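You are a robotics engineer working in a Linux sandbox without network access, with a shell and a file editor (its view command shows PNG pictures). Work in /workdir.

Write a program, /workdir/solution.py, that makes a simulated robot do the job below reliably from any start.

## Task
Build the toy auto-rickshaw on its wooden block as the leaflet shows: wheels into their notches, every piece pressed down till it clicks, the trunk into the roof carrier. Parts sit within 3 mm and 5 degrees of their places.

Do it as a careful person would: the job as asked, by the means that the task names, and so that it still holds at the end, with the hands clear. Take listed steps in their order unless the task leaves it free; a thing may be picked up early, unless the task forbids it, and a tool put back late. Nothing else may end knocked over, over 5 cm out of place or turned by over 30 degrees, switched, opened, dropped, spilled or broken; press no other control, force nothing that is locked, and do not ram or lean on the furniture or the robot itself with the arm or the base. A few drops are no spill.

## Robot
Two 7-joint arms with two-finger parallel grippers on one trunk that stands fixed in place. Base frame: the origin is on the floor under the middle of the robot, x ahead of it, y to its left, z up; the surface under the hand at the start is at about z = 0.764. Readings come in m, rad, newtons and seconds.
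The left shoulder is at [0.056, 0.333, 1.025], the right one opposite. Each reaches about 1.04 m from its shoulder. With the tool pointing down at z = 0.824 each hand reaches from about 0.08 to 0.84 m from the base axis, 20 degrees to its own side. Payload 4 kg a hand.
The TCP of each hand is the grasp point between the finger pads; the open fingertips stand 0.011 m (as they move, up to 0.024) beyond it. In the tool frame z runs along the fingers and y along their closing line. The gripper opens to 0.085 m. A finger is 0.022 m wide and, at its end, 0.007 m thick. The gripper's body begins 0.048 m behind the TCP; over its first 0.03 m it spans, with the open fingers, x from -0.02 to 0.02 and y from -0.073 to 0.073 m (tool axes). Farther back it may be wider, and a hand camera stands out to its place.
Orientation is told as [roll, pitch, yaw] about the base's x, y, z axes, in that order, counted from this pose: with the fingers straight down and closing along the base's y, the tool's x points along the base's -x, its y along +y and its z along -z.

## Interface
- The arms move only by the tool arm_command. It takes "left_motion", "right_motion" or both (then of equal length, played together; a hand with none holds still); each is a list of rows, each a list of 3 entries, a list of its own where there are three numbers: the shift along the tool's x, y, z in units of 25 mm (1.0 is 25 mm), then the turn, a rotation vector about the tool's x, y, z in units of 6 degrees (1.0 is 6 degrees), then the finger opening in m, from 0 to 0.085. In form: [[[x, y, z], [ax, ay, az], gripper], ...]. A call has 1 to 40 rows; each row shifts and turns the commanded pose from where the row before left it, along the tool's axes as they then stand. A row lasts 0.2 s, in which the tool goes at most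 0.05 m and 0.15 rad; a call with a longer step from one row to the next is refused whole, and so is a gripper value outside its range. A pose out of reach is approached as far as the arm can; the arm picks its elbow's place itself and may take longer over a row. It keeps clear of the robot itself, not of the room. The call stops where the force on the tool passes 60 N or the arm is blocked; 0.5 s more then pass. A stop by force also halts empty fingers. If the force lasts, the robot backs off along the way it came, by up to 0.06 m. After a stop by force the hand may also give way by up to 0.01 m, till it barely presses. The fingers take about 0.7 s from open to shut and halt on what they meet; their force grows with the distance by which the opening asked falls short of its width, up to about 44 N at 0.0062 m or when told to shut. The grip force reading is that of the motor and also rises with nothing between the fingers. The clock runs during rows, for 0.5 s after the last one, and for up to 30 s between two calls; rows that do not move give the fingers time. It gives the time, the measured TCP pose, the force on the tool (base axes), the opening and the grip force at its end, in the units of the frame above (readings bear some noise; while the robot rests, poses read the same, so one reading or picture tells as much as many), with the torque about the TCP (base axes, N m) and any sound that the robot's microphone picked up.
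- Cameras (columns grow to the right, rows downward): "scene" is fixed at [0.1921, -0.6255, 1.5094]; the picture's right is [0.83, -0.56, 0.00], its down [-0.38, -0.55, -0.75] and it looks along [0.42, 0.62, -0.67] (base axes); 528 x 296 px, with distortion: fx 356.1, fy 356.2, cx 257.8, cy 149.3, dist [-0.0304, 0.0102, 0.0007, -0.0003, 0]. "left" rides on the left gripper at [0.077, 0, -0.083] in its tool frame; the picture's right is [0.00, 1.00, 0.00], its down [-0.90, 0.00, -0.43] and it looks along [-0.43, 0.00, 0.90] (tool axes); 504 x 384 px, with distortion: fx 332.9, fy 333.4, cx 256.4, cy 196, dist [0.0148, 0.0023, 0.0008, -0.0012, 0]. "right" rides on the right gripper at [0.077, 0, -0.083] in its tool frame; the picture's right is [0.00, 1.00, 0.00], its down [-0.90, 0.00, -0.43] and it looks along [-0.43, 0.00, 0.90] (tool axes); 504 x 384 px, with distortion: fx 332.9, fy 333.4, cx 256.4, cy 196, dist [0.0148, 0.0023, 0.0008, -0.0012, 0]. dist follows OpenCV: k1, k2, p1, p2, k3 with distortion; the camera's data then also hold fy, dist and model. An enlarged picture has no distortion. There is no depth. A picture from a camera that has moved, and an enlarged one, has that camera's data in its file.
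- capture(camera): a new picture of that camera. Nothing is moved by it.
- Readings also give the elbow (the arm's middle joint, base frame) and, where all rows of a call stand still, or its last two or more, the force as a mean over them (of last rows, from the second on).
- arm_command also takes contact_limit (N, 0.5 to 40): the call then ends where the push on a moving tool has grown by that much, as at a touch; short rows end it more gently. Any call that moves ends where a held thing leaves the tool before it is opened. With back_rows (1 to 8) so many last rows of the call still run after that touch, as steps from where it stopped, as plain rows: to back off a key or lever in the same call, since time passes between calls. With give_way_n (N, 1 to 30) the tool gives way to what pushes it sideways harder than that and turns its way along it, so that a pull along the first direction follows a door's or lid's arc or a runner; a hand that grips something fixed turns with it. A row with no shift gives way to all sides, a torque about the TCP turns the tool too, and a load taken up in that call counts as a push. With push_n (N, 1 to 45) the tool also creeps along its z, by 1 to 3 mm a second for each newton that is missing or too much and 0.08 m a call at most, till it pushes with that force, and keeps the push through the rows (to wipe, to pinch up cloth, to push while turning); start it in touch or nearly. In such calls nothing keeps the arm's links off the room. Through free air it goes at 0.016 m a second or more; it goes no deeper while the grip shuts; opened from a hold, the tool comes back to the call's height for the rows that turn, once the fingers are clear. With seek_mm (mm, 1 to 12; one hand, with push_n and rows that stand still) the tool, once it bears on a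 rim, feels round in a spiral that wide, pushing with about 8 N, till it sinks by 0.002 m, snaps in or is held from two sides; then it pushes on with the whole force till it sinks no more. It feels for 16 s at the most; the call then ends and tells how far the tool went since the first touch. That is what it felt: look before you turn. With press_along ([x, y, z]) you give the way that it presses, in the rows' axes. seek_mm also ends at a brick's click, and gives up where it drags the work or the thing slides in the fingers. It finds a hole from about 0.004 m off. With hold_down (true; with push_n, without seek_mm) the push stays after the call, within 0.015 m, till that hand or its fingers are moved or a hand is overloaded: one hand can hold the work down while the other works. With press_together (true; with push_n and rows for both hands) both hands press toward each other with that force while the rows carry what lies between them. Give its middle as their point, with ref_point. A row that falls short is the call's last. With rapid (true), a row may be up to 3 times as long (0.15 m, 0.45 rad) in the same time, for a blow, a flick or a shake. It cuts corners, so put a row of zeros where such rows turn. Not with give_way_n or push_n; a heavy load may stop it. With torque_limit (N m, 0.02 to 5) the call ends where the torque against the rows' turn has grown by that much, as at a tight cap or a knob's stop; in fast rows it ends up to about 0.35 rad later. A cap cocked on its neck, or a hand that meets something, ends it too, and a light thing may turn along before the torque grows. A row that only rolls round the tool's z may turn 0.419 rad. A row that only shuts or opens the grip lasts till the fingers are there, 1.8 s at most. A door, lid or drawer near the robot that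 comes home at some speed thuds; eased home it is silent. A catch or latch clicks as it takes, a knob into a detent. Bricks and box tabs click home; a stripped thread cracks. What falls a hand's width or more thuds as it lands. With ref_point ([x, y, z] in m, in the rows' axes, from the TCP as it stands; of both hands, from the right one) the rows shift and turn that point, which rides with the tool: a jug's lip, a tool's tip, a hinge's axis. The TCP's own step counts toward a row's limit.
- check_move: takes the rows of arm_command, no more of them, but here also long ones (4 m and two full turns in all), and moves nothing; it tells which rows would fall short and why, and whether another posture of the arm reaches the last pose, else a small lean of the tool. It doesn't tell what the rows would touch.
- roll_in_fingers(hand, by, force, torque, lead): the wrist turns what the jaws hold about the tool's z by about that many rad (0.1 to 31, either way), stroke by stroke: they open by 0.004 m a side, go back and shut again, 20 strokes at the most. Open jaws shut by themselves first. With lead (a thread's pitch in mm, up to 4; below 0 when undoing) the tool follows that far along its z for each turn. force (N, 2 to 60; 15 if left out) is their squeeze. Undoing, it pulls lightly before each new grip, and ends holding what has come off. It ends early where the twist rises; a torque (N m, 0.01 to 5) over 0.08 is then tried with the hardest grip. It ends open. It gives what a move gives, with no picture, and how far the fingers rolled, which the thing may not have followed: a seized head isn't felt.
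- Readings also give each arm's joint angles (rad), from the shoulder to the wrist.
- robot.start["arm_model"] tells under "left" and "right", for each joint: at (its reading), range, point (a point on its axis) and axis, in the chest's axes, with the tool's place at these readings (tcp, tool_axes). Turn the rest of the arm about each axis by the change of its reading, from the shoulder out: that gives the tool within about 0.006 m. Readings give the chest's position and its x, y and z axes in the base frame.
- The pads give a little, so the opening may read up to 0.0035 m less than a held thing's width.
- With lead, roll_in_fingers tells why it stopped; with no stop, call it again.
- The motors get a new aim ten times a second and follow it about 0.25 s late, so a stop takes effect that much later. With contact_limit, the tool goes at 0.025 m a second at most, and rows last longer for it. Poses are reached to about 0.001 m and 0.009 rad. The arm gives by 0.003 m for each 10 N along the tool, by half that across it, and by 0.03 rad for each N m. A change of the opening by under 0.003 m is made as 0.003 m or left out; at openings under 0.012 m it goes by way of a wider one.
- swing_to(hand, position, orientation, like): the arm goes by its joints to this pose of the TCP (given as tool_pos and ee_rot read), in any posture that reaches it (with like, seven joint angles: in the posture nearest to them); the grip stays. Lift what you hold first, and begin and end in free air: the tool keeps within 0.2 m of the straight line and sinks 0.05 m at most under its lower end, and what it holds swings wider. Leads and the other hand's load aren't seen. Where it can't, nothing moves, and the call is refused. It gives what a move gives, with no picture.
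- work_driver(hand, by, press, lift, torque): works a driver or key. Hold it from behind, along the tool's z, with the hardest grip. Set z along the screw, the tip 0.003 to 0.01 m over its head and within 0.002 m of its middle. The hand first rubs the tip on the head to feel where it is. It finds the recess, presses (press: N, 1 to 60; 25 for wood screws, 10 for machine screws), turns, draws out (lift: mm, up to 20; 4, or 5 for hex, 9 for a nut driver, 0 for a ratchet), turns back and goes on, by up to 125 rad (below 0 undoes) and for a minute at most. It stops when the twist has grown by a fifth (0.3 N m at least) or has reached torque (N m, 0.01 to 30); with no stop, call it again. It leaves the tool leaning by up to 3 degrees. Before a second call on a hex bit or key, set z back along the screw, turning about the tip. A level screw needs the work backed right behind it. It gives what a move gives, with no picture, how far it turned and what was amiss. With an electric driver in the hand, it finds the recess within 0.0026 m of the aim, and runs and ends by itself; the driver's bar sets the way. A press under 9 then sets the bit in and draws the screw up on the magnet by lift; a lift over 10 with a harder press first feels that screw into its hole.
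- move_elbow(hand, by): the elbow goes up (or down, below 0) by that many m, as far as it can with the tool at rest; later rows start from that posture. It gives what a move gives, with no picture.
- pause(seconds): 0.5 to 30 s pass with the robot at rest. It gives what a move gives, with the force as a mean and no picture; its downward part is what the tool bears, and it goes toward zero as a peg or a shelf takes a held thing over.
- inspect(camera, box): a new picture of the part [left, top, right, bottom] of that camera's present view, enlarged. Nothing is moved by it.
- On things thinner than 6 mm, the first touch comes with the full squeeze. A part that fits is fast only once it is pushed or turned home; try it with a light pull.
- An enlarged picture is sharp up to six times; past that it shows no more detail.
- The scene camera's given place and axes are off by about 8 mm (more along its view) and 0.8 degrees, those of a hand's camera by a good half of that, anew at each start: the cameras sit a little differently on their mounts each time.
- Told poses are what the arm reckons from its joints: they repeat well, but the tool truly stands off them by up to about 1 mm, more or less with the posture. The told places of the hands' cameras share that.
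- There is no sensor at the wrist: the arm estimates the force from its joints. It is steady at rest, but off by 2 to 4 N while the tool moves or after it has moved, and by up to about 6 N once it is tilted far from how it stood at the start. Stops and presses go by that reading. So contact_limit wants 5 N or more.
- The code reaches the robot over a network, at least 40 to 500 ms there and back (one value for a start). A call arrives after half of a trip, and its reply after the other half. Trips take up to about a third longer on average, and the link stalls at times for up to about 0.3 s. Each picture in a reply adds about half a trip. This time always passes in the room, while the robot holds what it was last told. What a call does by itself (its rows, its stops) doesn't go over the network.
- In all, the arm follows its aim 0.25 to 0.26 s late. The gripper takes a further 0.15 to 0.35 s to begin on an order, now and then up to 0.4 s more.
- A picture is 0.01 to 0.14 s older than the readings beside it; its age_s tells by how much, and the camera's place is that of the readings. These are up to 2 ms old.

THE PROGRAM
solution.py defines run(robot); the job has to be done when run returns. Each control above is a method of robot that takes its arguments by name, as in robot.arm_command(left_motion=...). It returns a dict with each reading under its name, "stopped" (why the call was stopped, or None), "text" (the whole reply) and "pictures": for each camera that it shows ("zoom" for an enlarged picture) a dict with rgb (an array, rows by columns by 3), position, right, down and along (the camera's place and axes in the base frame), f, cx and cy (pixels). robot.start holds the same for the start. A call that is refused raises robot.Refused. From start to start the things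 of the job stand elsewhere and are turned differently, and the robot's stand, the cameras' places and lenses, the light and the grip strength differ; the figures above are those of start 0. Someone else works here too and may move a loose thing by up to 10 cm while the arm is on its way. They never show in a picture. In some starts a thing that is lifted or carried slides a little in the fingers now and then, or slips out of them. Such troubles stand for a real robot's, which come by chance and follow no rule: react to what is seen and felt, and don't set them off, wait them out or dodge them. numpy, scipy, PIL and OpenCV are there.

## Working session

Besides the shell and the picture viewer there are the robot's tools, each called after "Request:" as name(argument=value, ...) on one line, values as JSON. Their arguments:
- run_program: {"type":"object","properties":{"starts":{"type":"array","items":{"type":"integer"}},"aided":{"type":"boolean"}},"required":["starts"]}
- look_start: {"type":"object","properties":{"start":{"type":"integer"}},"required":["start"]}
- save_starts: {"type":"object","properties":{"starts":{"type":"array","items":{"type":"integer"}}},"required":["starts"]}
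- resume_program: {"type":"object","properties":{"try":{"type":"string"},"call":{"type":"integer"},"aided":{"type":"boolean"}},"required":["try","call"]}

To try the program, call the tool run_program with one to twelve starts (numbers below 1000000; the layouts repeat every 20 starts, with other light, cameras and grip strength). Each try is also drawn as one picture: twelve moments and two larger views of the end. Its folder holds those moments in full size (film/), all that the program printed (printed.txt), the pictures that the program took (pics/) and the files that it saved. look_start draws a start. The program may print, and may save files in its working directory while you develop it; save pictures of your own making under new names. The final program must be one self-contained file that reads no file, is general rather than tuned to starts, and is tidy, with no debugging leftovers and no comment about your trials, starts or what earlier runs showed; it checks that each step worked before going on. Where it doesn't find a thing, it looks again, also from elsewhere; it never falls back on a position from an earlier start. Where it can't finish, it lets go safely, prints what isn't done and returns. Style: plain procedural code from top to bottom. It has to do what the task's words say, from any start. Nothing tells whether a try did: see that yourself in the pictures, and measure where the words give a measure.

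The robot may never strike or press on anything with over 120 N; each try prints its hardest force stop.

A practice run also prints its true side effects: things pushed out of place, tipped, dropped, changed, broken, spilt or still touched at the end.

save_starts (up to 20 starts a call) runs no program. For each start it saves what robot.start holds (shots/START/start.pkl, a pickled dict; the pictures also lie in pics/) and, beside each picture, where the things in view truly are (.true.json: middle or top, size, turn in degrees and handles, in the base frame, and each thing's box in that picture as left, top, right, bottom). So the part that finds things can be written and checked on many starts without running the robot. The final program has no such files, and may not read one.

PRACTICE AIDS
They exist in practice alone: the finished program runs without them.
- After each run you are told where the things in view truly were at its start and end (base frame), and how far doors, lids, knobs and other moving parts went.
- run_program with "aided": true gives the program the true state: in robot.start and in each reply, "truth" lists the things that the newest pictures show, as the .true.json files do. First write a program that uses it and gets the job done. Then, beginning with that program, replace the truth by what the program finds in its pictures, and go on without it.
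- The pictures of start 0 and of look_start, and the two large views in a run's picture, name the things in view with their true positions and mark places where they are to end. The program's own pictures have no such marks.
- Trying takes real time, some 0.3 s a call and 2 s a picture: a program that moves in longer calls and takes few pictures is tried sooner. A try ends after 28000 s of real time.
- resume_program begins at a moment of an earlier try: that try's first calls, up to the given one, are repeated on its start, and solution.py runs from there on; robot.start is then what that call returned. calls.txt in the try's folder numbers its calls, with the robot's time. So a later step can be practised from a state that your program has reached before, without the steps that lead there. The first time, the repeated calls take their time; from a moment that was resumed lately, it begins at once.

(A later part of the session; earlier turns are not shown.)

Request:
run_program(starts=[22,23,24,25,26,27,28,29,30], aided=true)

```text
start 22: the program ran to its end; ended at 77 s after 75 calls; force stops 0; side effects: none; picture: runs/013_start22/film.png
truly, at the start (base frame, m): rear axle middle [0.735, 0.121, 0.797], turned -90.0 degrees; front wheel middle [0.698, 0.184, 0.797], turned -22.0 degrees; toy trunk middle [0.635, -0.32, 0.793], turned -90.0 degrees; toy floor middle [0.54, 0.33, 0.798], turned -90.0 degrees; front mudguard middle [0.436, 0.014, 0.782], turned -83.0 degrees; toy headlamp middle [0.655, 0.239, 0.789], turned -90.0 degrees; passenger seat middle [0.655, 0.432, 0.804], turned -90.0 degrees; driver seat middle [0.655, 0.35, 0.788], turned -90.0 degrees; toy handlebar middle [0.655, 0.295, 0.806], turned -90.0 degrees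; front cowl middle [0.715, -0.225, 0.801], turned -90.0 degrees; toy windscreen middle [0.715, -0.175, 0.796], turned -90.0 degrees; rear shell middle [0.715, -0.309, 0.821], turned -90.0 degrees; grille door middle [0.76, 0.41, 0.817], turned -90.0 degrees; grille door middle [0.72, 0.41, 0.817], turned -90.0 degrees; toy canopy middle [0.54, -0.223, 0.792], turned -90.0 degrees; roof carrier middle [0.763, -0.062, 0.783], turned 167.0 degrees
truly, at the end (base frame, m): rear axle middle [0.735, 0.121, 0.797], turned -90.0 degrees; front wheel middle [0.698, 0.184, 0.797], turned -22.0 degrees; toy trunk middle [0.635, -0.32, 0.793], turned -90.0 degrees; toy floor middle [0.54, 0.33, 0.798], turned -90.0 degrees; front mudguard middle [0.436, 0.014, 0.782], turned -83.0 degrees; toy headlamp middle [0.655, 0.239, 0.789], turned -90.0 degrees; passenger seat middle [0.655, 0.432, 0.804], turned -90.0 degrees; driver seat middle [0.655, 0.35, 0.788], turned -90.0 degrees; toy handlebar middle [0.655, 0.295, 0.806], turned -90.0 degrees; front cowl middle [0.715, -0.225, 0.801], turned -90.0 degrees; toy windscreen middle [0.715, -0.175, 0.796], turned -90.0 degrees; rear shell middle [0.715, -0.309, 0.821], turned -90.0 degrees; grille door middle [0.76, 0.41, 0.817], turned -90.0 degrees; grille door middle [0.72, 0.41, 0.817], turned -90.0 degrees; toy canopy middle [0.54, -0.223, 0.792], turned -90.0 degrees; roof carrier middle [0.763, -0.062, 0.783], turned 167.0 degrees

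start 23: the program ran to its end; ended at 79 s after 77 calls; force stops 0; side effects: none; picture: runs/013_start23/film.png
truly, at the start (base frame, m): rear axle middle [0.635, -0.029, 0.797], turned -90.0 degrees; front wheel middle [0.399, -0.099, 0.797], turned 174.0 degrees; toy trunk middle [0.496, -0.525, 0.785], turned 78.0 degrees; toy floor middle [0.44, 0.18, 0.798], turned -90.0 degrees; front mudguard middle [0.595, 0.053, 0.794], turned 57.0 degrees; toy headlamp middle [0.563, -0.188, 0.783], turned -109.0 degrees; passenger seat middle [0.555, 0.282, 0.804], turned -90.0 degrees; driver seat middle [0.724, 0.27, 0.776], turned -7.0 degrees; toy handlebar middle [0.555, 0.145, 0.806], turned -90.0 degrees; front cowl middle [0.741, -0.391, 0.772], turned 12.0 degrees; toy windscreen middle [0.615, -0.325, 0.796], turned -90.0 degrees; rear shell middle [0.615, -0.459, 0.821], turned -90.0 degrees; grille door middle [0.66, 0.26, 0.817], turned -90.0 degrees; grille door middle [0.62, 0.26, 0.817], turned -90.0 degrees; toy canopy middle [0.44, -0.373, 0.792], turned -90.0 degrees; roof carrier middle [0.676, -0.241, 0.783], turned -4.0 degrees
truly, at the end (base frame, m): rear axle middle [0.635, -0.029, 0.797], turned -90.0 degrees; front wheel middle [0.399, -0.099, 0.797], turned 174.0 degrees; toy floor middle [0.44, 0.18, 0.798], turned -90.0 degrees; front mudguard middle [0.595, 0.053, 0.794], turned 57.0 degrees; toy headlamp middle [0.563, -0.188, 0.783], turned -109.0 degrees; passenger seat middle [0.555, 0.282, 0.804], turned -90.0 degrees; driver seat middle [0.724, 0.27, 0.776], turned -7.0 degrees; toy handlebar middle [0.555, 0.145, 0.806], turned -90.0 degrees; front cowl middle [0.741, -0.391, 0.772], turned 12.0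 degrees; toy windscreen middle [0.615, -0.325, 0.796], turned -90.0 degrees; rear shell middle [0.615, -0.459, 0.821], turned -90.0 degrees; grille door middle [0.66, 0.26, 0.817], turned -90.0 degrees; grille door middle [0.62, 0.26, 0.817], turned -90.0 degrees; toy canopy middle [0.44, -0.373, 0.792], turned -90.0 degrees; roof carrier middle [0.676, -0.241, 0.783], turned -4.0 degrees

start 24: the program ran to its end; ended at 81 s after 75 calls; force stops 0; side effects: none; picture: runs/013_start24/film.png
truly, at the start (base frame, m): rear axle middle [0.685, -0.079, 0.797], turned -90.0 degrees; front wheel middle [0.624, -0.164, 0.797], turned 157.0 degrees; toy trunk middle [0.585, -0.52, 0.793], turned -90.0 degrees; toy floor middle [0.49, 0.13, 0.798], turned -90.0 degrees; front mudguard middle [0.708, 0.001, 0.794], turned 99.0 degrees; toy headlamp middle [0.605, 0.039, 0.789], turned -90.0 degrees; passenger seat middle [0.561, 0.312, 0.796], turned 81.0 degrees; driver seat middle [0.605, 0.15, 0.788], turned -90.0 degrees; toy handlebar middle [0.605, 0.095, 0.806], turned -90.0 degrees; front cowl middle [0.665, -0.425, 0.801], turned -90.0 degrees; toy windscreen middle [0.665, -0.375, 0.796], turned -90.0 degrees; rear shell middle [0.665, -0.509, 0.821], turned -90.0 degrees; grille door middle [0.71, 0.21, 0.817], turned -90.0 degrees; grille door middle [0.67, 0.21, 0.817], turned -90.0 degrees; toy canopy middle [0.49, -0.423, 0.792], turned -90.0 degrees; roof carrier middle [0.71, -0.245, 0.783], turned 20.0 degrees
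truly, at the end (base frame, m): rear axle middle [0.685, -0.079, 0.797], turned -90.0 degrees; front wheel middle [0.624, -0.164, 0.797], turned 157.0 degrees; toy trunk middle [0.585, -0.52, 0.793], turned -90.0 degrees; toy floor middle [0.49, 0.13, 0.798], turned -90.0 degrees; front mudguard middle [0.708, 0.001, 0.794], turned 99.0 degrees; toy headlamp middle [0.605, 0.039, 0.789], turned -90.0 degrees; passenger seat middle [0.561, 0.312, 0.796], turned 81.0 degrees; driver seat middle [0.605, 0.15, 0.788], turned -90.0 degrees; toy handlebar middle [0.605, 0.095, 0.806], turned -90.0 degrees; front cowl middle [0.665, -0.425, 0.801], turned -90.0 degrees; toy windscreen middle [0.665, -0.375, 0.796], turned -90.0 degrees; rear shell middle [0.665, -0.509, 0.821], turned -90.0 degrees; grille door middle [0.71, 0.21, 0.817], turned -90.0 degrees; grille door middle [0.67, 0.21, 0.817], turned -90.0 degrees; toy canopy middle [0.49, -0.423, 0.792], turned -90.0 degrees; roof carrier middle [0.71, -0.245, 0.783], turned 20.0 degrees

start 25: the program ran to its end; ended at 69 s after 77 calls; force stops 0; side effects: none; picture: runs/013_start25/film.png
truly, at the start (base frame, m): rear axle middle [0.635, 0.121, 0.797], turned -90.0 degrees; front wheel middle [0.587, 0.011, 0.797], turned 44.0 degrees; toy trunk middle [0.535, -0.32, 0.793], turned -90.0 degrees; toy floor middle [0.44, 0.33, 0.798], turned -90.0 degrees; front mudguard middle [0.635, 0.22, 0.794], turned -90.0 degrees; toy headlamp middle [0.555, 0.239, 0.789], turned -90.0 degrees; passenger seat middle [0.726, 0.455, 0.789], turned 0.0 degrees; driver seat middle [0.555, 0.35, 0.788], turned -90.0 degrees; toy handlebar middle [0.555, 0.295, 0.806], turned -90.0 degrees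; front cowl middle [0.738, -0.251, 0.772], turned -176.0 degrees; toy windscreen middle [0.615, -0.175, 0.796], turned -90.0 degrees; rear shell middle [0.615, -0.309, 0.821], turned -90.0 degrees; grille door middle [0.66, 0.41, 0.817], turned -90.0 degrees; grille door middle [0.62, 0.41, 0.817], turned -90.0 degrees; toy canopy middle [0.44, -0.223, 0.792], turned -90.0 degrees; roof carrier middle [0.682, -0.03, 0.782], turned 117.0 degrees
truly, at the end (base frame, m): rear axle middle [0.635, 0.121, 0.797], turned -90.0 degrees; front wheel middle [0.587, 0.011, 0.797], turned 44.0 degrees; toy trunk middle [0.535, -0.32, 0.793], turned -90.0 degrees; toy floor middle [0.44, 0.33, 0.798], turned -90.0 degrees; front mudguard middle [0.635, 0.22, 0.794], turned -90.0 degrees; toy headlamp middle [0.555, 0.239, 0.789], turned -90.0 degrees; passenger seat middle [0.726, 0.455, 0.789], turned 0.0 degrees; driver seat middle [0.555, 0.35, 0.788], turned -90.0 degrees; toy handlebar middle [0.555, 0.295, 0.806], turned -90.0 degrees; toy windscreen middle [0.615, -0.175, 0.796], turned -90.0 degrees; rear shell middle [0.615, -0.309, 0.821], turned -90.0 degrees; grille door middle [0.66, 0.41, 0.817], turned -90.0 degrees; grille door middle [0.62, 0.41, 0.817], turned -90.0 degrees; toy canopy middle [0.44, -0.223, 0.792], turned -90.0 degrees; roof carrier middle [0.682, -0.03, 0.782], turned 117.0 degrees; toy frame middle [0.49, 0.058, 0.797], turned -90.0 degrees

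start 26: the program ran to its end; ended at 84 s after 77 calls; force stops 0; side effects: none; picture: runs/013_start26/film.png
truly, at the start (base frame, m): rear axle middle [0.685, -0.029, 0.797], turned -90.0 degrees; front wheel middle [0.63, -0.114, 0.797], turned 44.0 degrees; toy trunk middle [0.568, -0.521, 0.782], turned -180.0 degrees; toy floor middle [0.49, 0.18, 0.798], turned -90.0 degrees; front mudguard middle [0.671, 0.049, 0.793], turned 165.0 degrees; toy headlamp middle [0.605, 0.089, 0.789], turned -90.0 degrees; passenger seat middle [0.605, 0.282, 0.804], turned -90.0 degrees; driver seat middle [0.653, 0.347, 0.78], turned 90.0 degrees; toy handlebar middle [0.605, 0.145, 0.806], turned -90.0 degrees; front cowl middle [0.77, -0.431, 0.777], turned 0.0 degrees; toy windscreen middle [0.665, -0.325, 0.796], turned -90.0 degrees; rear shell middle [0.665, -0.459, 0.821], turned -90.0 degrees; grille door middle [0.71, 0.26, 0.817], turned -90.0 degrees; grille door middle [0.67, 0.26, 0.817], turned -90.0 degrees; toy canopy middle [0.483, -0.386, 0.792], turned -15.0 degrees; roof carrier middle [0.621, -0.236, 0.783], turned -91.0 degrees
truly, at the end (base frame, m): rear axle middle [0.685, -0.029, 0.797], turned -90.0 degrees; front wheel middle [0.63, -0.114, 0.797], turned 44.0 degrees; toy trunk middle [0.568, -0.521, 0.782], turned -180.0 degrees; toy floor middle [0.49, 0.18, 0.798], turned -90.0 degrees; front mudguard middle [0.671, 0.049, 0.793], turned 165.0 degrees; toy headlamp middle [0.605, 0.089, 0.789], turned -90.0 degrees; passenger seat middle [0.605, 0.282, 0.804], turned -90.0 degrees; driver seat middle [0.653, 0.347, 0.78], turned 90.0 degrees; toy handlebar middle [0.605, 0.145, 0.806], turned -90.0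 degrees; front cowl middle [0.77, -0.431, 0.777], turned 0.0 degrees; toy windscreen middle [0.665, -0.325, 0.796], turned -90.0 degrees; rear shell middle [0.665, -0.459, 0.821], turned -90.0 degrees; grille door middle [0.71, 0.26, 0.817], turned -90.0 degrees; grille door middle [0.67, 0.26, 0.817], turned -90.0 degrees; toy canopy middle [0.483, -0.386, 0.792], turned -15.0 degrees; roof carrier middle [0.621, -0.236, 0.783], turned -91.0 degrees

start 27: the program ran to its end; ended at 73 s after 77 calls; force stops 0; side effects: none; picture: runs/013_start27/film.png
truly, at the start (base frame, m): rear axle middle [0.685, 0.021, 0.797], turned -90.0 degrees; front wheel middle [0.62, -0.049, 0.797], turned -131.0 degrees; toy trunk middle [0.585, -0.42, 0.793], turned -90.0 degrees; toy floor middle [0.49, 0.23, 0.798], turned -90.0 degrees; front mudguard middle [0.676, 0.095, 0.793], turned 34.0 degrees; toy headlamp middle [0.605, 0.139, 0.789], turned -90.0 degrees; passenger seat middle [0.605, 0.332, 0.804], turned -90.0 degrees; driver seat middle [0.765, 0.289, 0.78], turned 0.0 degrees; toy handlebar middle [0.605, 0.195, 0.806], turned -90.0 degrees; front cowl middle [0.665, -0.325, 0.801], turned -90.0 degrees; toy windscreen middle [0.665, -0.275, 0.796], turned -90.0 degrees; rear shell middle [0.665, -0.409, 0.821], turned -90.0 degrees; grille door middle [0.71, 0.31, 0.817], turned -90.0 degrees; grille door middle [0.67, 0.31, 0.817], turned -90.0 degrees; toy canopy middle [0.49, -0.323, 0.792], turned -90.0 degrees; roof carrier middle [0.665, -0.175, 0.783], turned -90.0 degrees
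truly, at the end (base frame, m): rear axle middle [0.685, 0.021, 0.797], turned -90.0 degrees; front wheel middle [0.62, -0.049, 0.797], turned -131.0 degrees; toy trunk middle [0.585, -0.42, 0.793], turned -90.0 degrees; toy floor middle [0.49, 0.23, 0.798], turned -90.0 degrees; front mudguard middle [0.676, 0.095, 0.793], turned 34.0 degrees; toy headlamp middle [0.605, 0.139, 0.789], turned -90.0 degrees; passenger seat middle [0.605, 0.332, 0.804], turned -90.0 degrees; driver seat middle [0.765, 0.289, 0.78], turned 0.0 degrees; toy handlebar middle [0.605, 0.195, 0.806], turned -90.0 degrees; front cowl middle [0.665, -0.325, 0.801], turned -90.0 degrees; toy windscreen middle [0.665, -0.275, 0.796], turned -90.0 degrees; rear shell middle [0.665, -0.409, 0.821], turned -90.0 degrees; grille door middle [0.71, 0.31, 0.817], turned -90.0 degrees; grille door middle [0.67, 0.31, 0.817], turned -90.0 degrees; toy canopy middle [0.49, -0.323, 0.792], turned -90.0 degrees; roof carrier middle [0.665, -0.175, 0.783], turned -90.0 degrees

start 28: the program ran to its end; ended at 82 s after 77 calls; force stops 0; side effects: none; picture: runs/013_start28/film.png
truly, at the start (base frame, m): rear axle middle [0.749, 0.135, 0.797], turned 179.0 degrees; front wheel middle [0.784, -0.028, 0.781], turned 44.0 degrees; toy trunk middle [0.59, -0.225, 0.793], turned 93.0 degrees; toy floor middle [0.49, 0.33, 0.798], turned -90.0 degrees; front mudguard middle [0.662, 0.187, 0.792], turned 130.0 degrees; toy headlamp middle [0.496, 0.498, 0.773], turned -31.0 degrees; passenger seat middle [0.605, 0.432, 0.804], turned -90.0 degrees; driver seat middle [0.766, 0.462, 0.778], turned -11.0 degrees; toy handlebar middle [0.605, 0.295, 0.806], turned -90.0 degrees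; front cowl middle [0.665, -0.225, 0.801], turned -90.0 degrees; toy windscreen middle [0.665, -0.175, 0.796], turned -90.0 degrees; rear shell middle [0.665, -0.309, 0.821], turned -90.0 degrees; grille door middle [0.71, 0.41, 0.817], turned -90.0 degrees; grille door middle [0.67, 0.41, 0.817], turned -90.0 degrees; toy canopy middle [0.49, -0.223, 0.792], turned -90.0 degrees; roof carrier middle [0.665, -0.075, 0.783], turned -90.0 degrees
truly, at the end (base frame, m): rear axle middle [0.749, 0.135, 0.797], turned 179.0 degrees; front wheel middle [0.783, -0.028, 0.781], turned 44.0 degrees; toy trunk middle [0.59, -0.225, 0.793], turned 93.0 degrees; toy floor middle [0.49, 0.33, 0.798], turned -90.0 degrees; front mudguard middle [0.662, 0.187, 0.792], turned 130.0 degrees; toy headlamp middle [0.496, 0.498, 0.773], turned -31.0 degrees; passenger seat middle [0.605, 0.432, 0.804], turned -90.0 degrees; driver seat middle [0.766, 0.462, 0.778], turned -11.0 degrees; toy handlebar middle [0.605, 0.295, 0.806], turned -90.0 degrees; toy windscreen middle [0.665, -0.175, 0.796], turned -90.0 degrees; rear shell middle [0.665, -0.309, 0.821], turned -90.0 degrees; grille door middle [0.71, 0.41, 0.817], turned -90.0 degrees; grille door middle [0.67, 0.41, 0.817], turned -90.0 degrees; toy canopy middle [0.49, -0.223, 0.792], turned -90.0 degrees; roof carrier middle [0.665, -0.075, 0.783], turned -90.0 degrees

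start 29: the program ran to its end; ended at 66 s after 77 calls; force stops 0; side effects: none; picture: runs/013_start29/film.png
truly, at the start (base frame, m): rear axle middle [0.685, -0.029, 0.797], turned -90.0 degrees; front wheel middle [0.638, -0.119, 0.797], turned -12.0 degrees; toy trunk middle [0.531, -0.521, 0.782], turned 180.0 degrees; toy floor middle [0.49, 0.18, 0.798], turned -90.0 degrees; front mudguard middle [0.731, 0.082, 0.794], turned 114.0 degrees; toy headlamp middle [0.605, 0.089, 0.789], turned -90.0 degrees; passenger seat middle [0.605, 0.282, 0.804], turned -90.0 degrees; driver seat middle [0.769, 0.231, 0.778], turned -8.0 degrees; toy handlebar middle [0.605, 0.145, 0.806], turned -90.0 degrees; front cowl middle [0.665, -0.375, 0.801], turned -90.0 degrees; toy windscreen middle [0.665, -0.325, 0.796], turned -90.0 degrees; rear shell middle [0.665, -0.459, 0.821], turned -90.0 degrees; grille door middle [0.71, 0.26, 0.817], turned -90.0 degrees; grille door middle [0.67, 0.26, 0.817], turned -90.0 degrees; toy canopy middle [0.49, -0.373, 0.792], turned -90.0 degrees; roof carrier middle [0.734, -0.203, 0.782], turned 5.0 degrees
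truly, at the end (base frame, m): rear axle middle [0.685, -0.029, 0.797], turned -90.0 degrees; front wheel middle [0.638, -0.119, 0.797], turned -12.0 degrees; toy trunk middle [0.531, -0.521, 0.782], turned 180.0 degrees; toy floor middle [0.49, 0.18, 0.798], turned -90.0 degrees; front mudguard middle [0.731, 0.082, 0.794], turned 114.0 degrees; toy headlamp middle [0.605, 0.089, 0.789], turned -90.0 degrees; passenger seat middle [0.605, 0.282, 0.804], turned -90.0 degrees; driver seat middle [0.769, 0.231, 0.778], turned -8.0 degrees; toy handlebar middle [0.605, 0.145, 0.806], turned -90.0 degrees; front cowl middle [0.665, -0.375, 0.801], turned -90.0 degrees; toy windscreen middle [0.665, -0.325, 0.796], turned -90.0 degrees; rear shell middle [0.665, -0.459, 0.821], turned -90.0 degrees; grille door middle [0.71, 0.26, 0.817], turned -90.0 degrees; grille door middle [0.67, 0.26, 0.817], turned -90.0 degrees; toy canopy middle [0.49, -0.373, 0.792], turned -90.0 degrees; roof carrier middle [0.734, -0.203, 0.782], turned 5.0 degrees

start 30: the program ran to its end; ended at 75 s after 77 calls; force stops 0; side effects: none; picture: runs/013_start30/film.png
truly, at the start (base frame, m): rear axle middle [0.685, -0.029, 0.797], turned -90.0 degrees; front wheel middle [0.734, -0.132, 0.797], turned 177.0 degrees; toy trunk middle [0.585, -0.47, 0.793], turned -90.0 degrees; toy floor middle [0.49, 0.18, 0.798], turned -90.0 degrees; front mudguard middle [0.668, 0.07, 0.794], turned 130.0 degrees; toy headlamp middle [0.605, 0.089, 0.789], turned -90.0 degrees; passenger seat middle [0.605, 0.282, 0.804], turned -90.0 degrees; driver seat middle [0.605, 0.2, 0.788], turned -90.0 degrees; toy handlebar middle [0.605, 0.145, 0.806], turned -90.0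 degrees; front cowl middle [0.783, -0.392, 0.772], turned -3.0 degrees; toy windscreen middle [0.665, -0.325, 0.796], turned -90.0 degrees; rear shell middle [0.665, -0.459, 0.821], turned -90.0 degrees; grille door middle [0.71, 0.26, 0.817], turned -90.0 degrees; grille door middle [0.67, 0.26, 0.817], turned -90.0 degrees; toy canopy middle [0.49, -0.373, 0.792], turned -90.0 degrees; roof carrier middle [0.631, -0.182, 0.783], turned -63.0 degrees
truly, at the end (base frame, m): rear axle middle [0.685, -0.029, 0.797], turned -90.0 degrees; front wheel middle [0.734, -0.132, 0.797], turned 177.0 degrees; toy trunk middle [0.585, -0.47, 0.793], turned -90.0 degrees; toy floor middle [0.49, 0.18, 0.798], turned -90.0 degrees; front mudguard middle [0.668, 0.07, 0.794], turned 130.0 degrees; toy headlamp middle [0.605, 0.089, 0.789], turned -90.0 degrees; passenger seat middle [0.605, 0.282, 0.804], turned -90.0 degrees; driver seat middle [0.605, 0.2, 0.788], turned -90.0 degrees; toy handlebar middle [0.605, 0.145, 0.806], turned -90.0 degrees; front cowl middle [0.783, -0.392, 0.772], turned -3.0 degrees; toy windscreen middle [0.665, -0.325, 0.796], turned -90.0 degrees; rear shell middle [0.665, -0.459, 0.821], turned -90.0 degrees; grille door middle [0.71, 0.26, 0.817], turned -90.0 degrees; grille door middle [0.67, 0.26, 0.817], turned -90.0 degrees; toy canopy middle [0.49, -0.373, 0.792], turned -90.0 degrees; roof carrier middle [0.631, -0.182, 0.783], turned -63.0 degrees
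```

Request:
run_program(starts=[31,32,53,34,35,36,37,38,39], aided=true)

```text
start 31: the program ran to its end; ended at 100 s after 77 calls; force stops 0; side effects: none; picture: runs/014_start31/film.png
truly, at the start (base frame, m): rear axle middle [0.716, 0.092, 0.793], turned -84.0 degrees; front wheel middle [0.626, -0.055, 0.797], turned 134.0 degrees; toy trunk middle [0.585, -0.328, 0.793], turned 78.0 degrees; toy floor middle [0.49, 0.23, 0.798], turned -90.0 degrees; front mudguard middle [0.414, -0.059, 0.786], turned -38.0 degrees; toy headlamp middle [0.605, 0.139, 0.789], turned -90.0 degrees; passenger seat middle [0.768, 0.394, 0.789], turned 23.0 degrees; driver seat middle [0.604, 0.329, 0.788], turned -1.0 degrees; toy handlebar middle [0.605, 0.195, 0.806], turned -90.0 degrees; front cowl middle [0.775, -0.342, 0.776], turned 1.0 degrees; rear shell middle [0.665, -0.409, 0.821], turned -90.0 degrees; grille door middle [0.71, 0.31, 0.817], turned -90.0 degrees; grille door middle [0.67, 0.31, 0.817], turned -90.0 degrees; toy canopy middle [0.49, -0.323, 0.792], turned -90.0 degrees; roof carrier middle [0.731, -0.15, 0.782], turned -103.0 degrees; toy frame middle [0.54, -0.042, 0.797], turned -90.0 degrees
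truly, at the end (base frame, m): rear axle middle [0.716, 0.092, 0.793], turned -84.0 degrees; front wheel middle [0.626, -0.055, 0.797], turned 134.0 degrees; toy floor middle [0.49, 0.23, 0.798], turned -90.0 degrees; front mudguard middle [0.414, -0.059, 0.786], turned -38.0 degrees; toy headlamp middle [0.605, 0.139, 0.789], turned -90.0 degrees; passenger seat middle [0.768, 0.394, 0.789], turned 23.0 degrees; driver seat middle [0.604, 0.329, 0.788], turned -1.0 degrees; toy handlebar middle [0.605, 0.195, 0.806], turned -90.0 degrees; front cowl middle [0.775, -0.342, 0.776], turned 1.0 degrees; toy windscreen middle [0.665, -0.275, 0.796], turned -90.0 degrees; rear shell middle [0.665, -0.409, 0.821], turned -90.0 degrees; grille door middle [0.71, 0.31, 0.817], turned -90.0 degrees; grille door middle [0.67, 0.31, 0.817], turned -90.0 degrees; toy canopy middle [0.49, -0.323, 0.792], turned -90.0 degrees; roof carrier middle [0.731, -0.15, 0.782], turned -103.0 degrees; toy frame middle [0.54, -0.042, 0.797], turned -90.0 degrees

start 32: the program ran to its end; ended at 79 s after 77 calls; force stops 0; side effects: none; picture: runs/014_start32/film.png
truly, at the start (base frame, m): rear axle middle [0.635, 0.071, 0.797], turned -90.0 degrees; front wheel middle [0.691, -0.028, 0.797], turned 4.0 degrees; toy trunk middle [0.535, -0.37, 0.793], turned -90.0 degrees; toy floor middle [0.44, 0.28, 0.798], turned -90.0 degrees; front mudguard middle [0.677, 0.142, 0.791], turned -170.0 degrees; toy headlamp middle [0.555, 0.189, 0.789], turned -90.0 degrees; passenger seat middle [0.555, 0.382, 0.804], turned -90.0 degrees; driver seat middle [0.555, 0.3, 0.788], turned -90.0 degrees; toy handlebar middle [0.555, 0.245, 0.806], turned -90.0 degrees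; front cowl middle [0.729, -0.287, 0.777], turned 0.0 degrees; toy windscreen middle [0.615, -0.225, 0.796], turned -90.0 degrees; rear shell middle [0.615, -0.359, 0.821], turned -90.0 degrees; grille door middle [0.66, 0.36, 0.817], turned -90.0 degrees; grille door middle [0.62, 0.36, 0.817], turned -90.0 degrees; toy canopy middle [0.44, -0.273, 0.792], turned -90.0 degrees; roof carrier middle [0.687, -0.139, 0.783], turned 50.0 degrees
truly, at the end (base frame, m): rear axle middle [0.635, 0.071, 0.797], turned -90.0 degrees; toy trunk middle [0.535, -0.37, 0.793], turned -90.0 degrees; toy floor middle [0.44, 0.28, 0.798], turned -90.0 degrees; front mudguard middle [0.677, 0.142, 0.791], turned -170.0 degrees; toy headlamp middle [0.555, 0.189, 0.789], turned -90.0 degrees; passenger seat middle [0.555, 0.382, 0.804], turned -90.0 degrees; driver seat middle [0.555, 0.3, 0.788], turned -90.0 degrees; toy handlebar middle [0.555, 0.245, 0.806], turned -90.0 degrees; front cowl middle [0.729, -0.287, 0.777], turned 0.0 degrees; toy windscreen middle [0.615, -0.225, 0.796], turned -90.0 degrees; rear shell middle [0.615, -0.359, 0.821], turned -90.0 degrees; grille door middle [0.66, 0.36, 0.817], turned -90.0 degrees; grille door middle [0.62, 0.36, 0.817], turned -90.0 degrees; toy canopy middle [0.44, -0.273, 0.792], turned -90.0 degrees; roof carrier middle [0.687, -0.139, 0.783], turned 50.0 degrees; toy frame middle [0.49, 0.008, 0.797], turned -90.0 degrees

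start 53: the program ran to its end; ended at 87 s after 75 calls; force stops 0; side effects: none; picture: runs/014_start53/film.png
truly, at the start (base frame, m): rear axle middle [0.735, 0.121, 0.797], turned -90.0 degrees; front wheel middle [0.679, 0.034, 0.797], turned -75.0 degrees; toy trunk middle [0.604, -0.374, 0.782], turned -173.0 degrees; toy floor middle [0.54, 0.33, 0.798], turned -90.0 degrees; front mudguard middle [0.735, 0.22, 0.794], turned -90.0 degrees; toy headlamp middle [0.655, 0.239, 0.789], turned -90.0 degrees; passenger seat middle [0.655, 0.432, 0.804], turned -90.0 degrees; driver seat middle [0.655, 0.35, 0.788], turned -90.0 degrees; toy handlebar middle [0.655, 0.295, 0.806], turned -90.0 degrees; front cowl middle [0.715, -0.225, 0.801], turned -90.0 degrees; toy windscreen middle [0.715, -0.175, 0.796], turned -90.0 degrees; rear shell middle [0.715, -0.309, 0.821], turned -90.0 degrees; grille door middle [0.76, 0.41, 0.817], turned -90.0 degrees; grille door middle [0.72, 0.41, 0.817], turned -90.0 degrees; toy canopy middle [0.54, -0.223, 0.792], turned -90.0 degrees; roof carrier middle [0.715, -0.075, 0.783], turned -90.0 degrees
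truly, at the end (base frame, m): rear axle middle [0.735, 0.121, 0.797], turned -90.0 degrees; front wheel middle [0.679, 0.034, 0.797], turned -75.0 degrees; toy floor middle [0.54, 0.33, 0.798], turned -90.0 degrees; front mudguard middle [0.735, 0.22, 0.794], turned -90.0 degrees; toy headlamp middle [0.655, 0.239, 0.789], turned -90.0 degrees; passenger seat middle [0.655, 0.432, 0.804], turned -90.0 degrees; driver seat middle [0.655, 0.35, 0.788], turned -90.0 degrees; toy handlebar middle [0.655, 0.295, 0.806], turned -90.0 degrees; front cowl middle [0.715, -0.225, 0.801], turned -90.0 degrees; toy windscreen middle [0.715, -0.175, 0.796], turned -90.0 degrees; rear shell middle [0.715, -0.309, 0.821], turned -90.0 degrees; grille door middle [0.76, 0.41, 0.817], turned -90.0 degrees; grille door middle [0.72, 0.41, 0.817], turned -90.0 degrees; toy canopy middle [0.54, -0.223, 0.792], turned -90.0 degrees; roof carrier middle [0.715, -0.075, 0.783], turned -90.0 degrees; toy frame middle [0.59, 0.058, 0.797], turned -90.0 degrees

start 34: the program ran to its end; ended at 69 s after 77 calls; force stops 0; side effects: none; picture: runs/014_start34/film.png
truly, at the start (base frame, m): rear axle middle [0.735, 0.071, 0.797], turned -90.0 degrees; front wheel middle [0.485, -0.047, 0.797], turned -176.0 degrees; toy trunk middle [0.635, -0.37, 0.793], turned -90.0 degrees; toy floor middle [0.54, 0.28, 0.798], turned -90.0 degrees; front mudguard middle [0.735, 0.17, 0.794], turned -90.0 degrees; toy headlamp middle [0.655, 0.189, 0.789], turned -90.0 degrees; passenger seat middle [0.655, 0.382, 0.804], turned -90.0 degrees; driver seat middle [0.656, 0.445, 0.78], turned 88.0 degrees; toy handlebar middle [0.655, 0.245, 0.806], turned -90.0 degrees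; front cowl middle [0.715, -0.275, 0.801], turned -90.0 degrees; toy windscreen middle [0.715, -0.225, 0.796], turned -90.0 degrees; rear shell middle [0.715, -0.359, 0.821], turned -90.0 degrees; grille door middle [0.76, 0.36, 0.817], turned -90.0 degrees; grille door middle [0.72, 0.36, 0.817], turned -90.0 degrees; toy canopy middle [0.54, -0.273, 0.792], turned -90.0 degrees; roof carrier middle [0.777, -0.108, 0.783], turned -35.0 degrees
truly, at the end (base frame, m): rear axle middle [0.735, 0.071, 0.797], turned -90.0 degrees; front wheel middle [0.485, -0.047, 0.797], turned -176.0 degrees; toy trunk middle [0.635, -0.37, 0.793], turned -90.0 degrees; toy floor middle [0.54, 0.28, 0.798], turned -90.0 degrees; front mudguard middle [0.735, 0.17, 0.794], turned -90.0 degrees; toy headlamp middle [0.655, 0.189, 0.789], turned -90.0 degrees; passenger seat middle [0.655, 0.382, 0.804], turned -90.0 degrees; driver seat middle [0.656, 0.445, 0.78], turned 88.0 degrees; toy handlebar middle [0.655, 0.245, 0.806], turned -90.0 degrees; front cowl middle [0.715, -0.275, 0.801], turned -90.0 degrees; toy windscreen middle [0.715, -0.225, 0.796], turned -90.0 degrees; rear shell middle [0.715, -0.359, 0.821], turned -90.0 degrees; grille door middle [0.76, 0.36, 0.817], turned -90.0 degrees; grille door middle [0.72, 0.36, 0.817], turned -90.0 degrees; toy canopy middle [0.54, -0.273, 0.792], turned -90.0 degrees; roof carrier middle [0.777, -0.108, 0.783], turned -35.0 degrees

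start 35: the program ran to its end; ended at 69 s after 77 calls; force stops 0; side effects: none; picture: runs/014_start35/film.png
truly, at the start (base frame, m): rear axle middle [0.685, -0.029, 0.797], turned -90.0 degrees; front wheel middle [0.637, -0.118, 0.797], turned 8.0 degrees; toy trunk middle [0.581, -0.32, 0.793], turned 89.0 degrees; toy floor middle [0.49, 0.18, 0.798], turned -90.0 degrees; front mudguard middle [0.434, 0.008, 0.789], turned 136.0 degrees; toy headlamp middle [0.605, 0.089, 0.789], turned -90.0 degrees; passenger seat middle [0.605, 0.282, 0.804], turned -90.0 degrees; driver seat middle [0.521, 0.342, 0.781], turned 72.0 degrees; toy handlebar middle [0.605, 0.145, 0.806], turned -90.0 degrees; front cowl middle [0.775, -0.361, 0.776], turned 0.0 degrees; toy windscreen middle [0.665, -0.325, 0.796], turned -90.0 degrees; rear shell middle [0.665, -0.459, 0.821], turned -90.0 degrees; grille door middle [0.71, 0.26, 0.817], turned -90.0 degrees; grille door middle [0.67, 0.26, 0.817], turned -90.0 degrees; toy canopy middle [0.49, -0.373, 0.792], turned -90.0 degrees; roof carrier middle [0.665, -0.225, 0.783], turned -90.0 degrees
truly, at the end (base frame, m): rear axle middle [0.685, -0.029, 0.797], turned -90.0 degrees; front wheel middle [0.637, -0.118, 0.797], turned 8.0 degrees; toy trunk middle [0.581, -0.32, 0.793], turned 89.0 degrees; toy floor middle [0.49, 0.18, 0.798], turned -90.0 degrees; front mudguard middle [0.434, 0.008, 0.789], turned 136.0 degrees; toy headlamp middle [0.605, 0.089, 0.789], turned -90.0 degrees; passenger seat middle [0.605, 0.282, 0.804], turned -90.0 degrees; driver seat middle [0.521, 0.342, 0.781], turned 72.0 degrees; toy handlebar middle [0.605, 0.145, 0.806], turned -90.0 degrees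; front cowl middle [0.775, -0.361, 0.776], turned 0.0 degrees; toy windscreen middle [0.665, -0.325, 0.796], turned -90.0 degrees; rear shell middle [0.665, -0.459, 0.821], turned -90.0 degrees; grille door middle [0.71, 0.26, 0.817], turned -90.0 degrees; grille door middle [0.67, 0.26, 0.817], turned -90.0 degrees; toy canopy middle [0.49, -0.373, 0.792], turned -90.0 degrees; roof carrier middle [0.665, -0.225, 0.783], turned -90.0 degrees

start 36: the program ran to its end; ended at 94 s after 69 calls; force stops 0; side effects: none; picture: runs/014_start36/film.png
truly, at the start (base frame, m): rear axle middle [0.735, -0.079, 0.797], turned -90.0 degrees; front wheel middle [0.502, -0.203, 0.797], turned -128.0 degrees; toy trunk middle [0.635, -0.52, 0.793], turned -90.0 degrees; toy floor middle [0.54, 0.13, 0.798], turned -90.0 degrees; front mudguard middle [0.711, 0.006, 0.794], turned 89.0 degrees; toy headlamp middle [0.655, 0.039, 0.789], turned -90.0 degrees; passenger seat middle [0.655, 0.232, 0.804], turned -90.0 degrees; driver seat middle [0.748, 0.301, 0.778], turned 70.0 degrees; toy handlebar middle [0.655, 0.095, 0.806], turned -90.0 degrees; front cowl middle [0.715, -0.425, 0.801], turned -90.0 degrees; toy windscreen middle [0.715, -0.375, 0.796], turned -90.0 degrees; rear shell middle [0.715, -0.509, 0.821], turned -90.0 degrees; grille door middle [0.76, 0.21, 0.817], turned -90.0 degrees; grille door middle [0.72, 0.21, 0.817], turned -90.0 degrees; toy canopy middle [0.539, -0.354, 0.792], turned -3.0 degrees; roof carrier middle [0.789, -0.284, 0.783], turned -165.0 degrees
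truly, at the end (base frame, m): rear axle middle [0.735, -0.079, 0.797], turned -90.0 degrees; front wheel middle [0.502, -0.203, 0.797], turned -128.0 degrees; toy floor middle [0.54, 0.13, 0.798], turned -90.0 degrees; front mudguard middle [0.711, 0.006, 0.794], turned 89.0 degrees; toy headlamp middle [0.655, 0.039, 0.789], turned -90.0 degrees; passenger seat middle [0.655, 0.232, 0.804], turned -90.0 degrees; driver seat middle [0.748, 0.301, 0.778], turned 70.0 degrees; toy handlebar middle [0.655, 0.095, 0.806], turned -90.0 degrees; grille door middle [0.76, 0.21, 0.817], turned -90.0 degrees; grille door middle [0.72, 0.21, 0.817], turned -90.0 degrees; toy canopy middle [0.539, -0.354, 0.792], turned -3.0 degrees; roof carrier middle [0.789, -0.284, 0.783], turned -165.0 degrees

start 37: the program ran to its end; ended at 71 s after 69 calls; force stops 0; side effects: none; picture: runs/014_start37/film.png
truly, at the start (base frame, m): rear axle middle [0.735, -0.029, 0.797], turned -90.0 degrees; front wheel middle [0.489, -0.113, 0.797], turned 20.0 degrees; toy trunk middle [0.562, -0.516, 0.784], turned 2.0 degrees; toy floor middle [0.54, 0.18, 0.798], turned -90.0 degrees; front mudguard middle [0.735, 0.07, 0.794], turned -90.0 degrees; toy headlamp middle [0.655, 0.089, 0.789], turned -90.0 degrees; passenger seat middle [0.655, 0.282, 0.804], turned -90.0 degrees; driver seat middle [0.655, 0.2, 0.788], turned -90.0 degrees; toy handlebar middle [0.655, 0.145, 0.806], turned -90.0 degrees; front cowl middle [0.715, -0.375, 0.801], turned -90.0 degrees; toy windscreen middle [0.715, -0.325, 0.796], turned -90.0 degrees; rear shell middle [0.715, -0.459, 0.821], turned -90.0 degrees; grille door middle [0.76, 0.26, 0.817], turned -90.0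 degrees; grille door middle [0.72, 0.26, 0.817], turned -90.0 degrees; toy canopy middle [0.54, -0.373, 0.792], turned -90.0 degrees; roof carrier middle [0.766, -0.184, 0.783], turned -60.0 degrees
truly, at the end (base frame, m): rear axle middle [0.735, -0.029, 0.797], turned -90.0 degrees; front wheel middle [0.489, -0.113, 0.797], turned 20.0 degrees; toy trunk middle [0.562, -0.516, 0.784], turned 2.0 degrees; toy floor middle [0.54, 0.18, 0.798], turned -90.0 degrees; front mudguard middle [0.735, 0.07, 0.794], turned -90.0 degrees; toy headlamp middle [0.655, 0.089, 0.789], turned -90.0 degrees; passenger seat middle [0.655, 0.282, 0.804], turned -90.0 degrees; driver seat middle [0.655, 0.2, 0.788], turned -90.0 degrees; toy handlebar middle [0.655, 0.145, 0.806], turned -90.0 degrees; front cowl middle [0.715, -0.375, 0.801], turned -90.0 degrees; toy windscreen middle [0.715, -0.325, 0.796], turned -90.0 degrees; rear shell middle [0.715, -0.459, 0.821], turned -90.0 degrees; grille door middle [0.76, 0.26, 0.817], turned -90.0 degrees; grille door middle [0.72, 0.26, 0.817], turned -90.0 degrees; toy canopy middle [0.54, -0.373, 0.792], turned -90.0 degrees; roof carrier middle [0.766, -0.184, 0.783], turned -60.0 degrees

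start 38: the program ran to its end; ended at 98 s after 77 calls; force stops 0; side effects: none; picture: runs/014_start38/film.png
truly, at the start (base frame, m): rear axle middle [0.685, 0.121, 0.797], turned -90.0 degrees; front wheel middle [0.463, 0.019, 0.797], turned 58.0 degrees; toy trunk middle [0.585, -0.32, 0.793], turned -90.0 degrees; toy floor middle [0.49, 0.33, 0.798], turned -90.0 degrees; front mudguard middle [0.741, 0.193, 0.791], turned -167.0 degrees; toy headlamp middle [0.605, 0.239, 0.789], turned -90.0 degrees; passenger seat middle [0.605, 0.432, 0.804], turned -90.0 degrees; driver seat middle [0.605, 0.35, 0.788], turned -90.0 degrees; toy handlebar middle [0.605, 0.295, 0.806], turned -90.0 degrees; front cowl middle [0.665, -0.225, 0.801], turned -90.0 degrees; toy windscreen middle [0.665, -0.175, 0.796], turned -90.0 degrees; rear shell middle [0.665, -0.309, 0.821], turned -90.0 degrees; grille door middle [0.71, 0.41, 0.817], turned -90.0 degrees; grille door middle [0.67, 0.41, 0.817], turned -90.0 degrees; toy canopy middle [0.49, -0.223, 0.792], turned -90.0 degrees; roof carrier middle [0.761, -0.14, 0.778], turned -90.0 degrees
truly, at the end (base frame, m): rear axle middle [0.685, 0.121, 0.797], turned -90.0 degrees; front wheel middle [0.463, 0.019, 0.797], turned 58.0 degrees; toy trunk middle [0.585, -0.32, 0.793], turned -90.0 degrees; toy floor middle [0.49, 0.33, 0.798], turned -90.0 degrees; front mudguard middle [0.741, 0.193, 0.791], turned -167.0 degrees; toy headlamp middle [0.605, 0.239, 0.789], turned -90.0 degrees; passenger seat middle [0.605, 0.432, 0.804], turned -90.0 degrees; driver seat middle [0.605, 0.35, 0.788], turned -90.0 degrees; toy handlebar middle [0.605, 0.295, 0.806], turned -90.0 degrees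; front cowl middle [0.665, -0.225, 0.801], turned -90.0 degrees; toy windscreen middle [0.665, -0.175, 0.796], turned -90.0 degrees; rear shell middle [0.665, -0.309, 0.821], turned -90.0 degrees; grille door middle [0.71, 0.41, 0.817], turned -90.0 degrees; grille door middle [0.67, 0.41, 0.817], turned -90.0 degrees; toy canopy middle [0.49, -0.223, 0.792], turned -90.0 degrees; roof carrier middle [0.761, -0.14, 0.778], turned -90.0 degrees

start 39: the program ran to its end; ended at 86 s after 77 calls; force stops 0; side effects: none; picture: runs/014_start39/film.png
truly, at the start (base frame, m): rear axle middle [0.685, 0.121, 0.797], turned -90.0 degrees; front wheel middle [0.738, 0.01, 0.797], turned -38.0 degrees; toy trunk middle [0.585, -0.32, 0.793], turned -90.0 degrees; toy floor middle [0.49, 0.33, 0.798], turned -90.0 degrees; front mudguard middle [0.685, 0.22, 0.794], turned -90.0 degrees; toy headlamp middle [0.605, 0.239, 0.789], turned -90.0 degrees; passenger seat middle [0.605, 0.432, 0.804], turned -90.0 degrees; driver seat middle [0.517, 0.5, 0.778], turned 81.0 degrees; toy handlebar middle [0.605, 0.295, 0.806], turned -90.0 degrees; front cowl middle [0.767, -0.216, 0.778], turned 0.0 degrees; toy windscreen middle [0.665, -0.175, 0.796], turned -90.0 degrees; rear shell middle [0.665, -0.309, 0.821], turned -90.0 degrees; grille door middle [0.71, 0.41, 0.817], turned -90.0 degrees; grille door middle [0.67, 0.41, 0.817], turned -90.0 degrees; toy canopy middle [0.49, -0.223, 0.792], turned -90.0 degrees; roof carrier middle [0.665, -0.075, 0.783], turned -90.0 degrees
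truly, at the end (base frame, m): rear axle middle [0.685, 0.121, 0.797], turned -90.0 degrees; front wheel middle [0.738, 0.01, 0.797], turned -38.0 degrees; toy floor middle [0.49, 0.33, 0.798], turned -90.0 degrees; front mudguard middle [0.685, 0.22, 0.794], turned -90.0 degrees; toy headlamp middle [0.605, 0.239, 0.789], turned -90.0 degrees; passenger seat middle [0.605, 0.432, 0.804], turned -90.0 degrees; driver seat middle [0.517, 0.5, 0.778], turned 81.0 degrees; toy handlebar middle [0.605, 0.295, 0.806], turned -90.0 degrees; front cowl middle [0.767, -0.216, 0.778], turned 0.0 degrees; toy windscreen middle [0.665, -0.175, 0.796], turned -90.0 degrees; rear shell middle [0.665, -0.309, 0.821], turned -90.0 degrees; grille door middle [0.71, 0.41, 0.817], turned -90.0 degrees; grille door middle [0.67, 0.41, 0.817], turned -90.0 degrees; toy canopy middle [0.49, -0.223, 0.792], turned -90.0 degrees; roof carrier middle [0.665, -0.075, 0.783], turned -90.0 degrees
```

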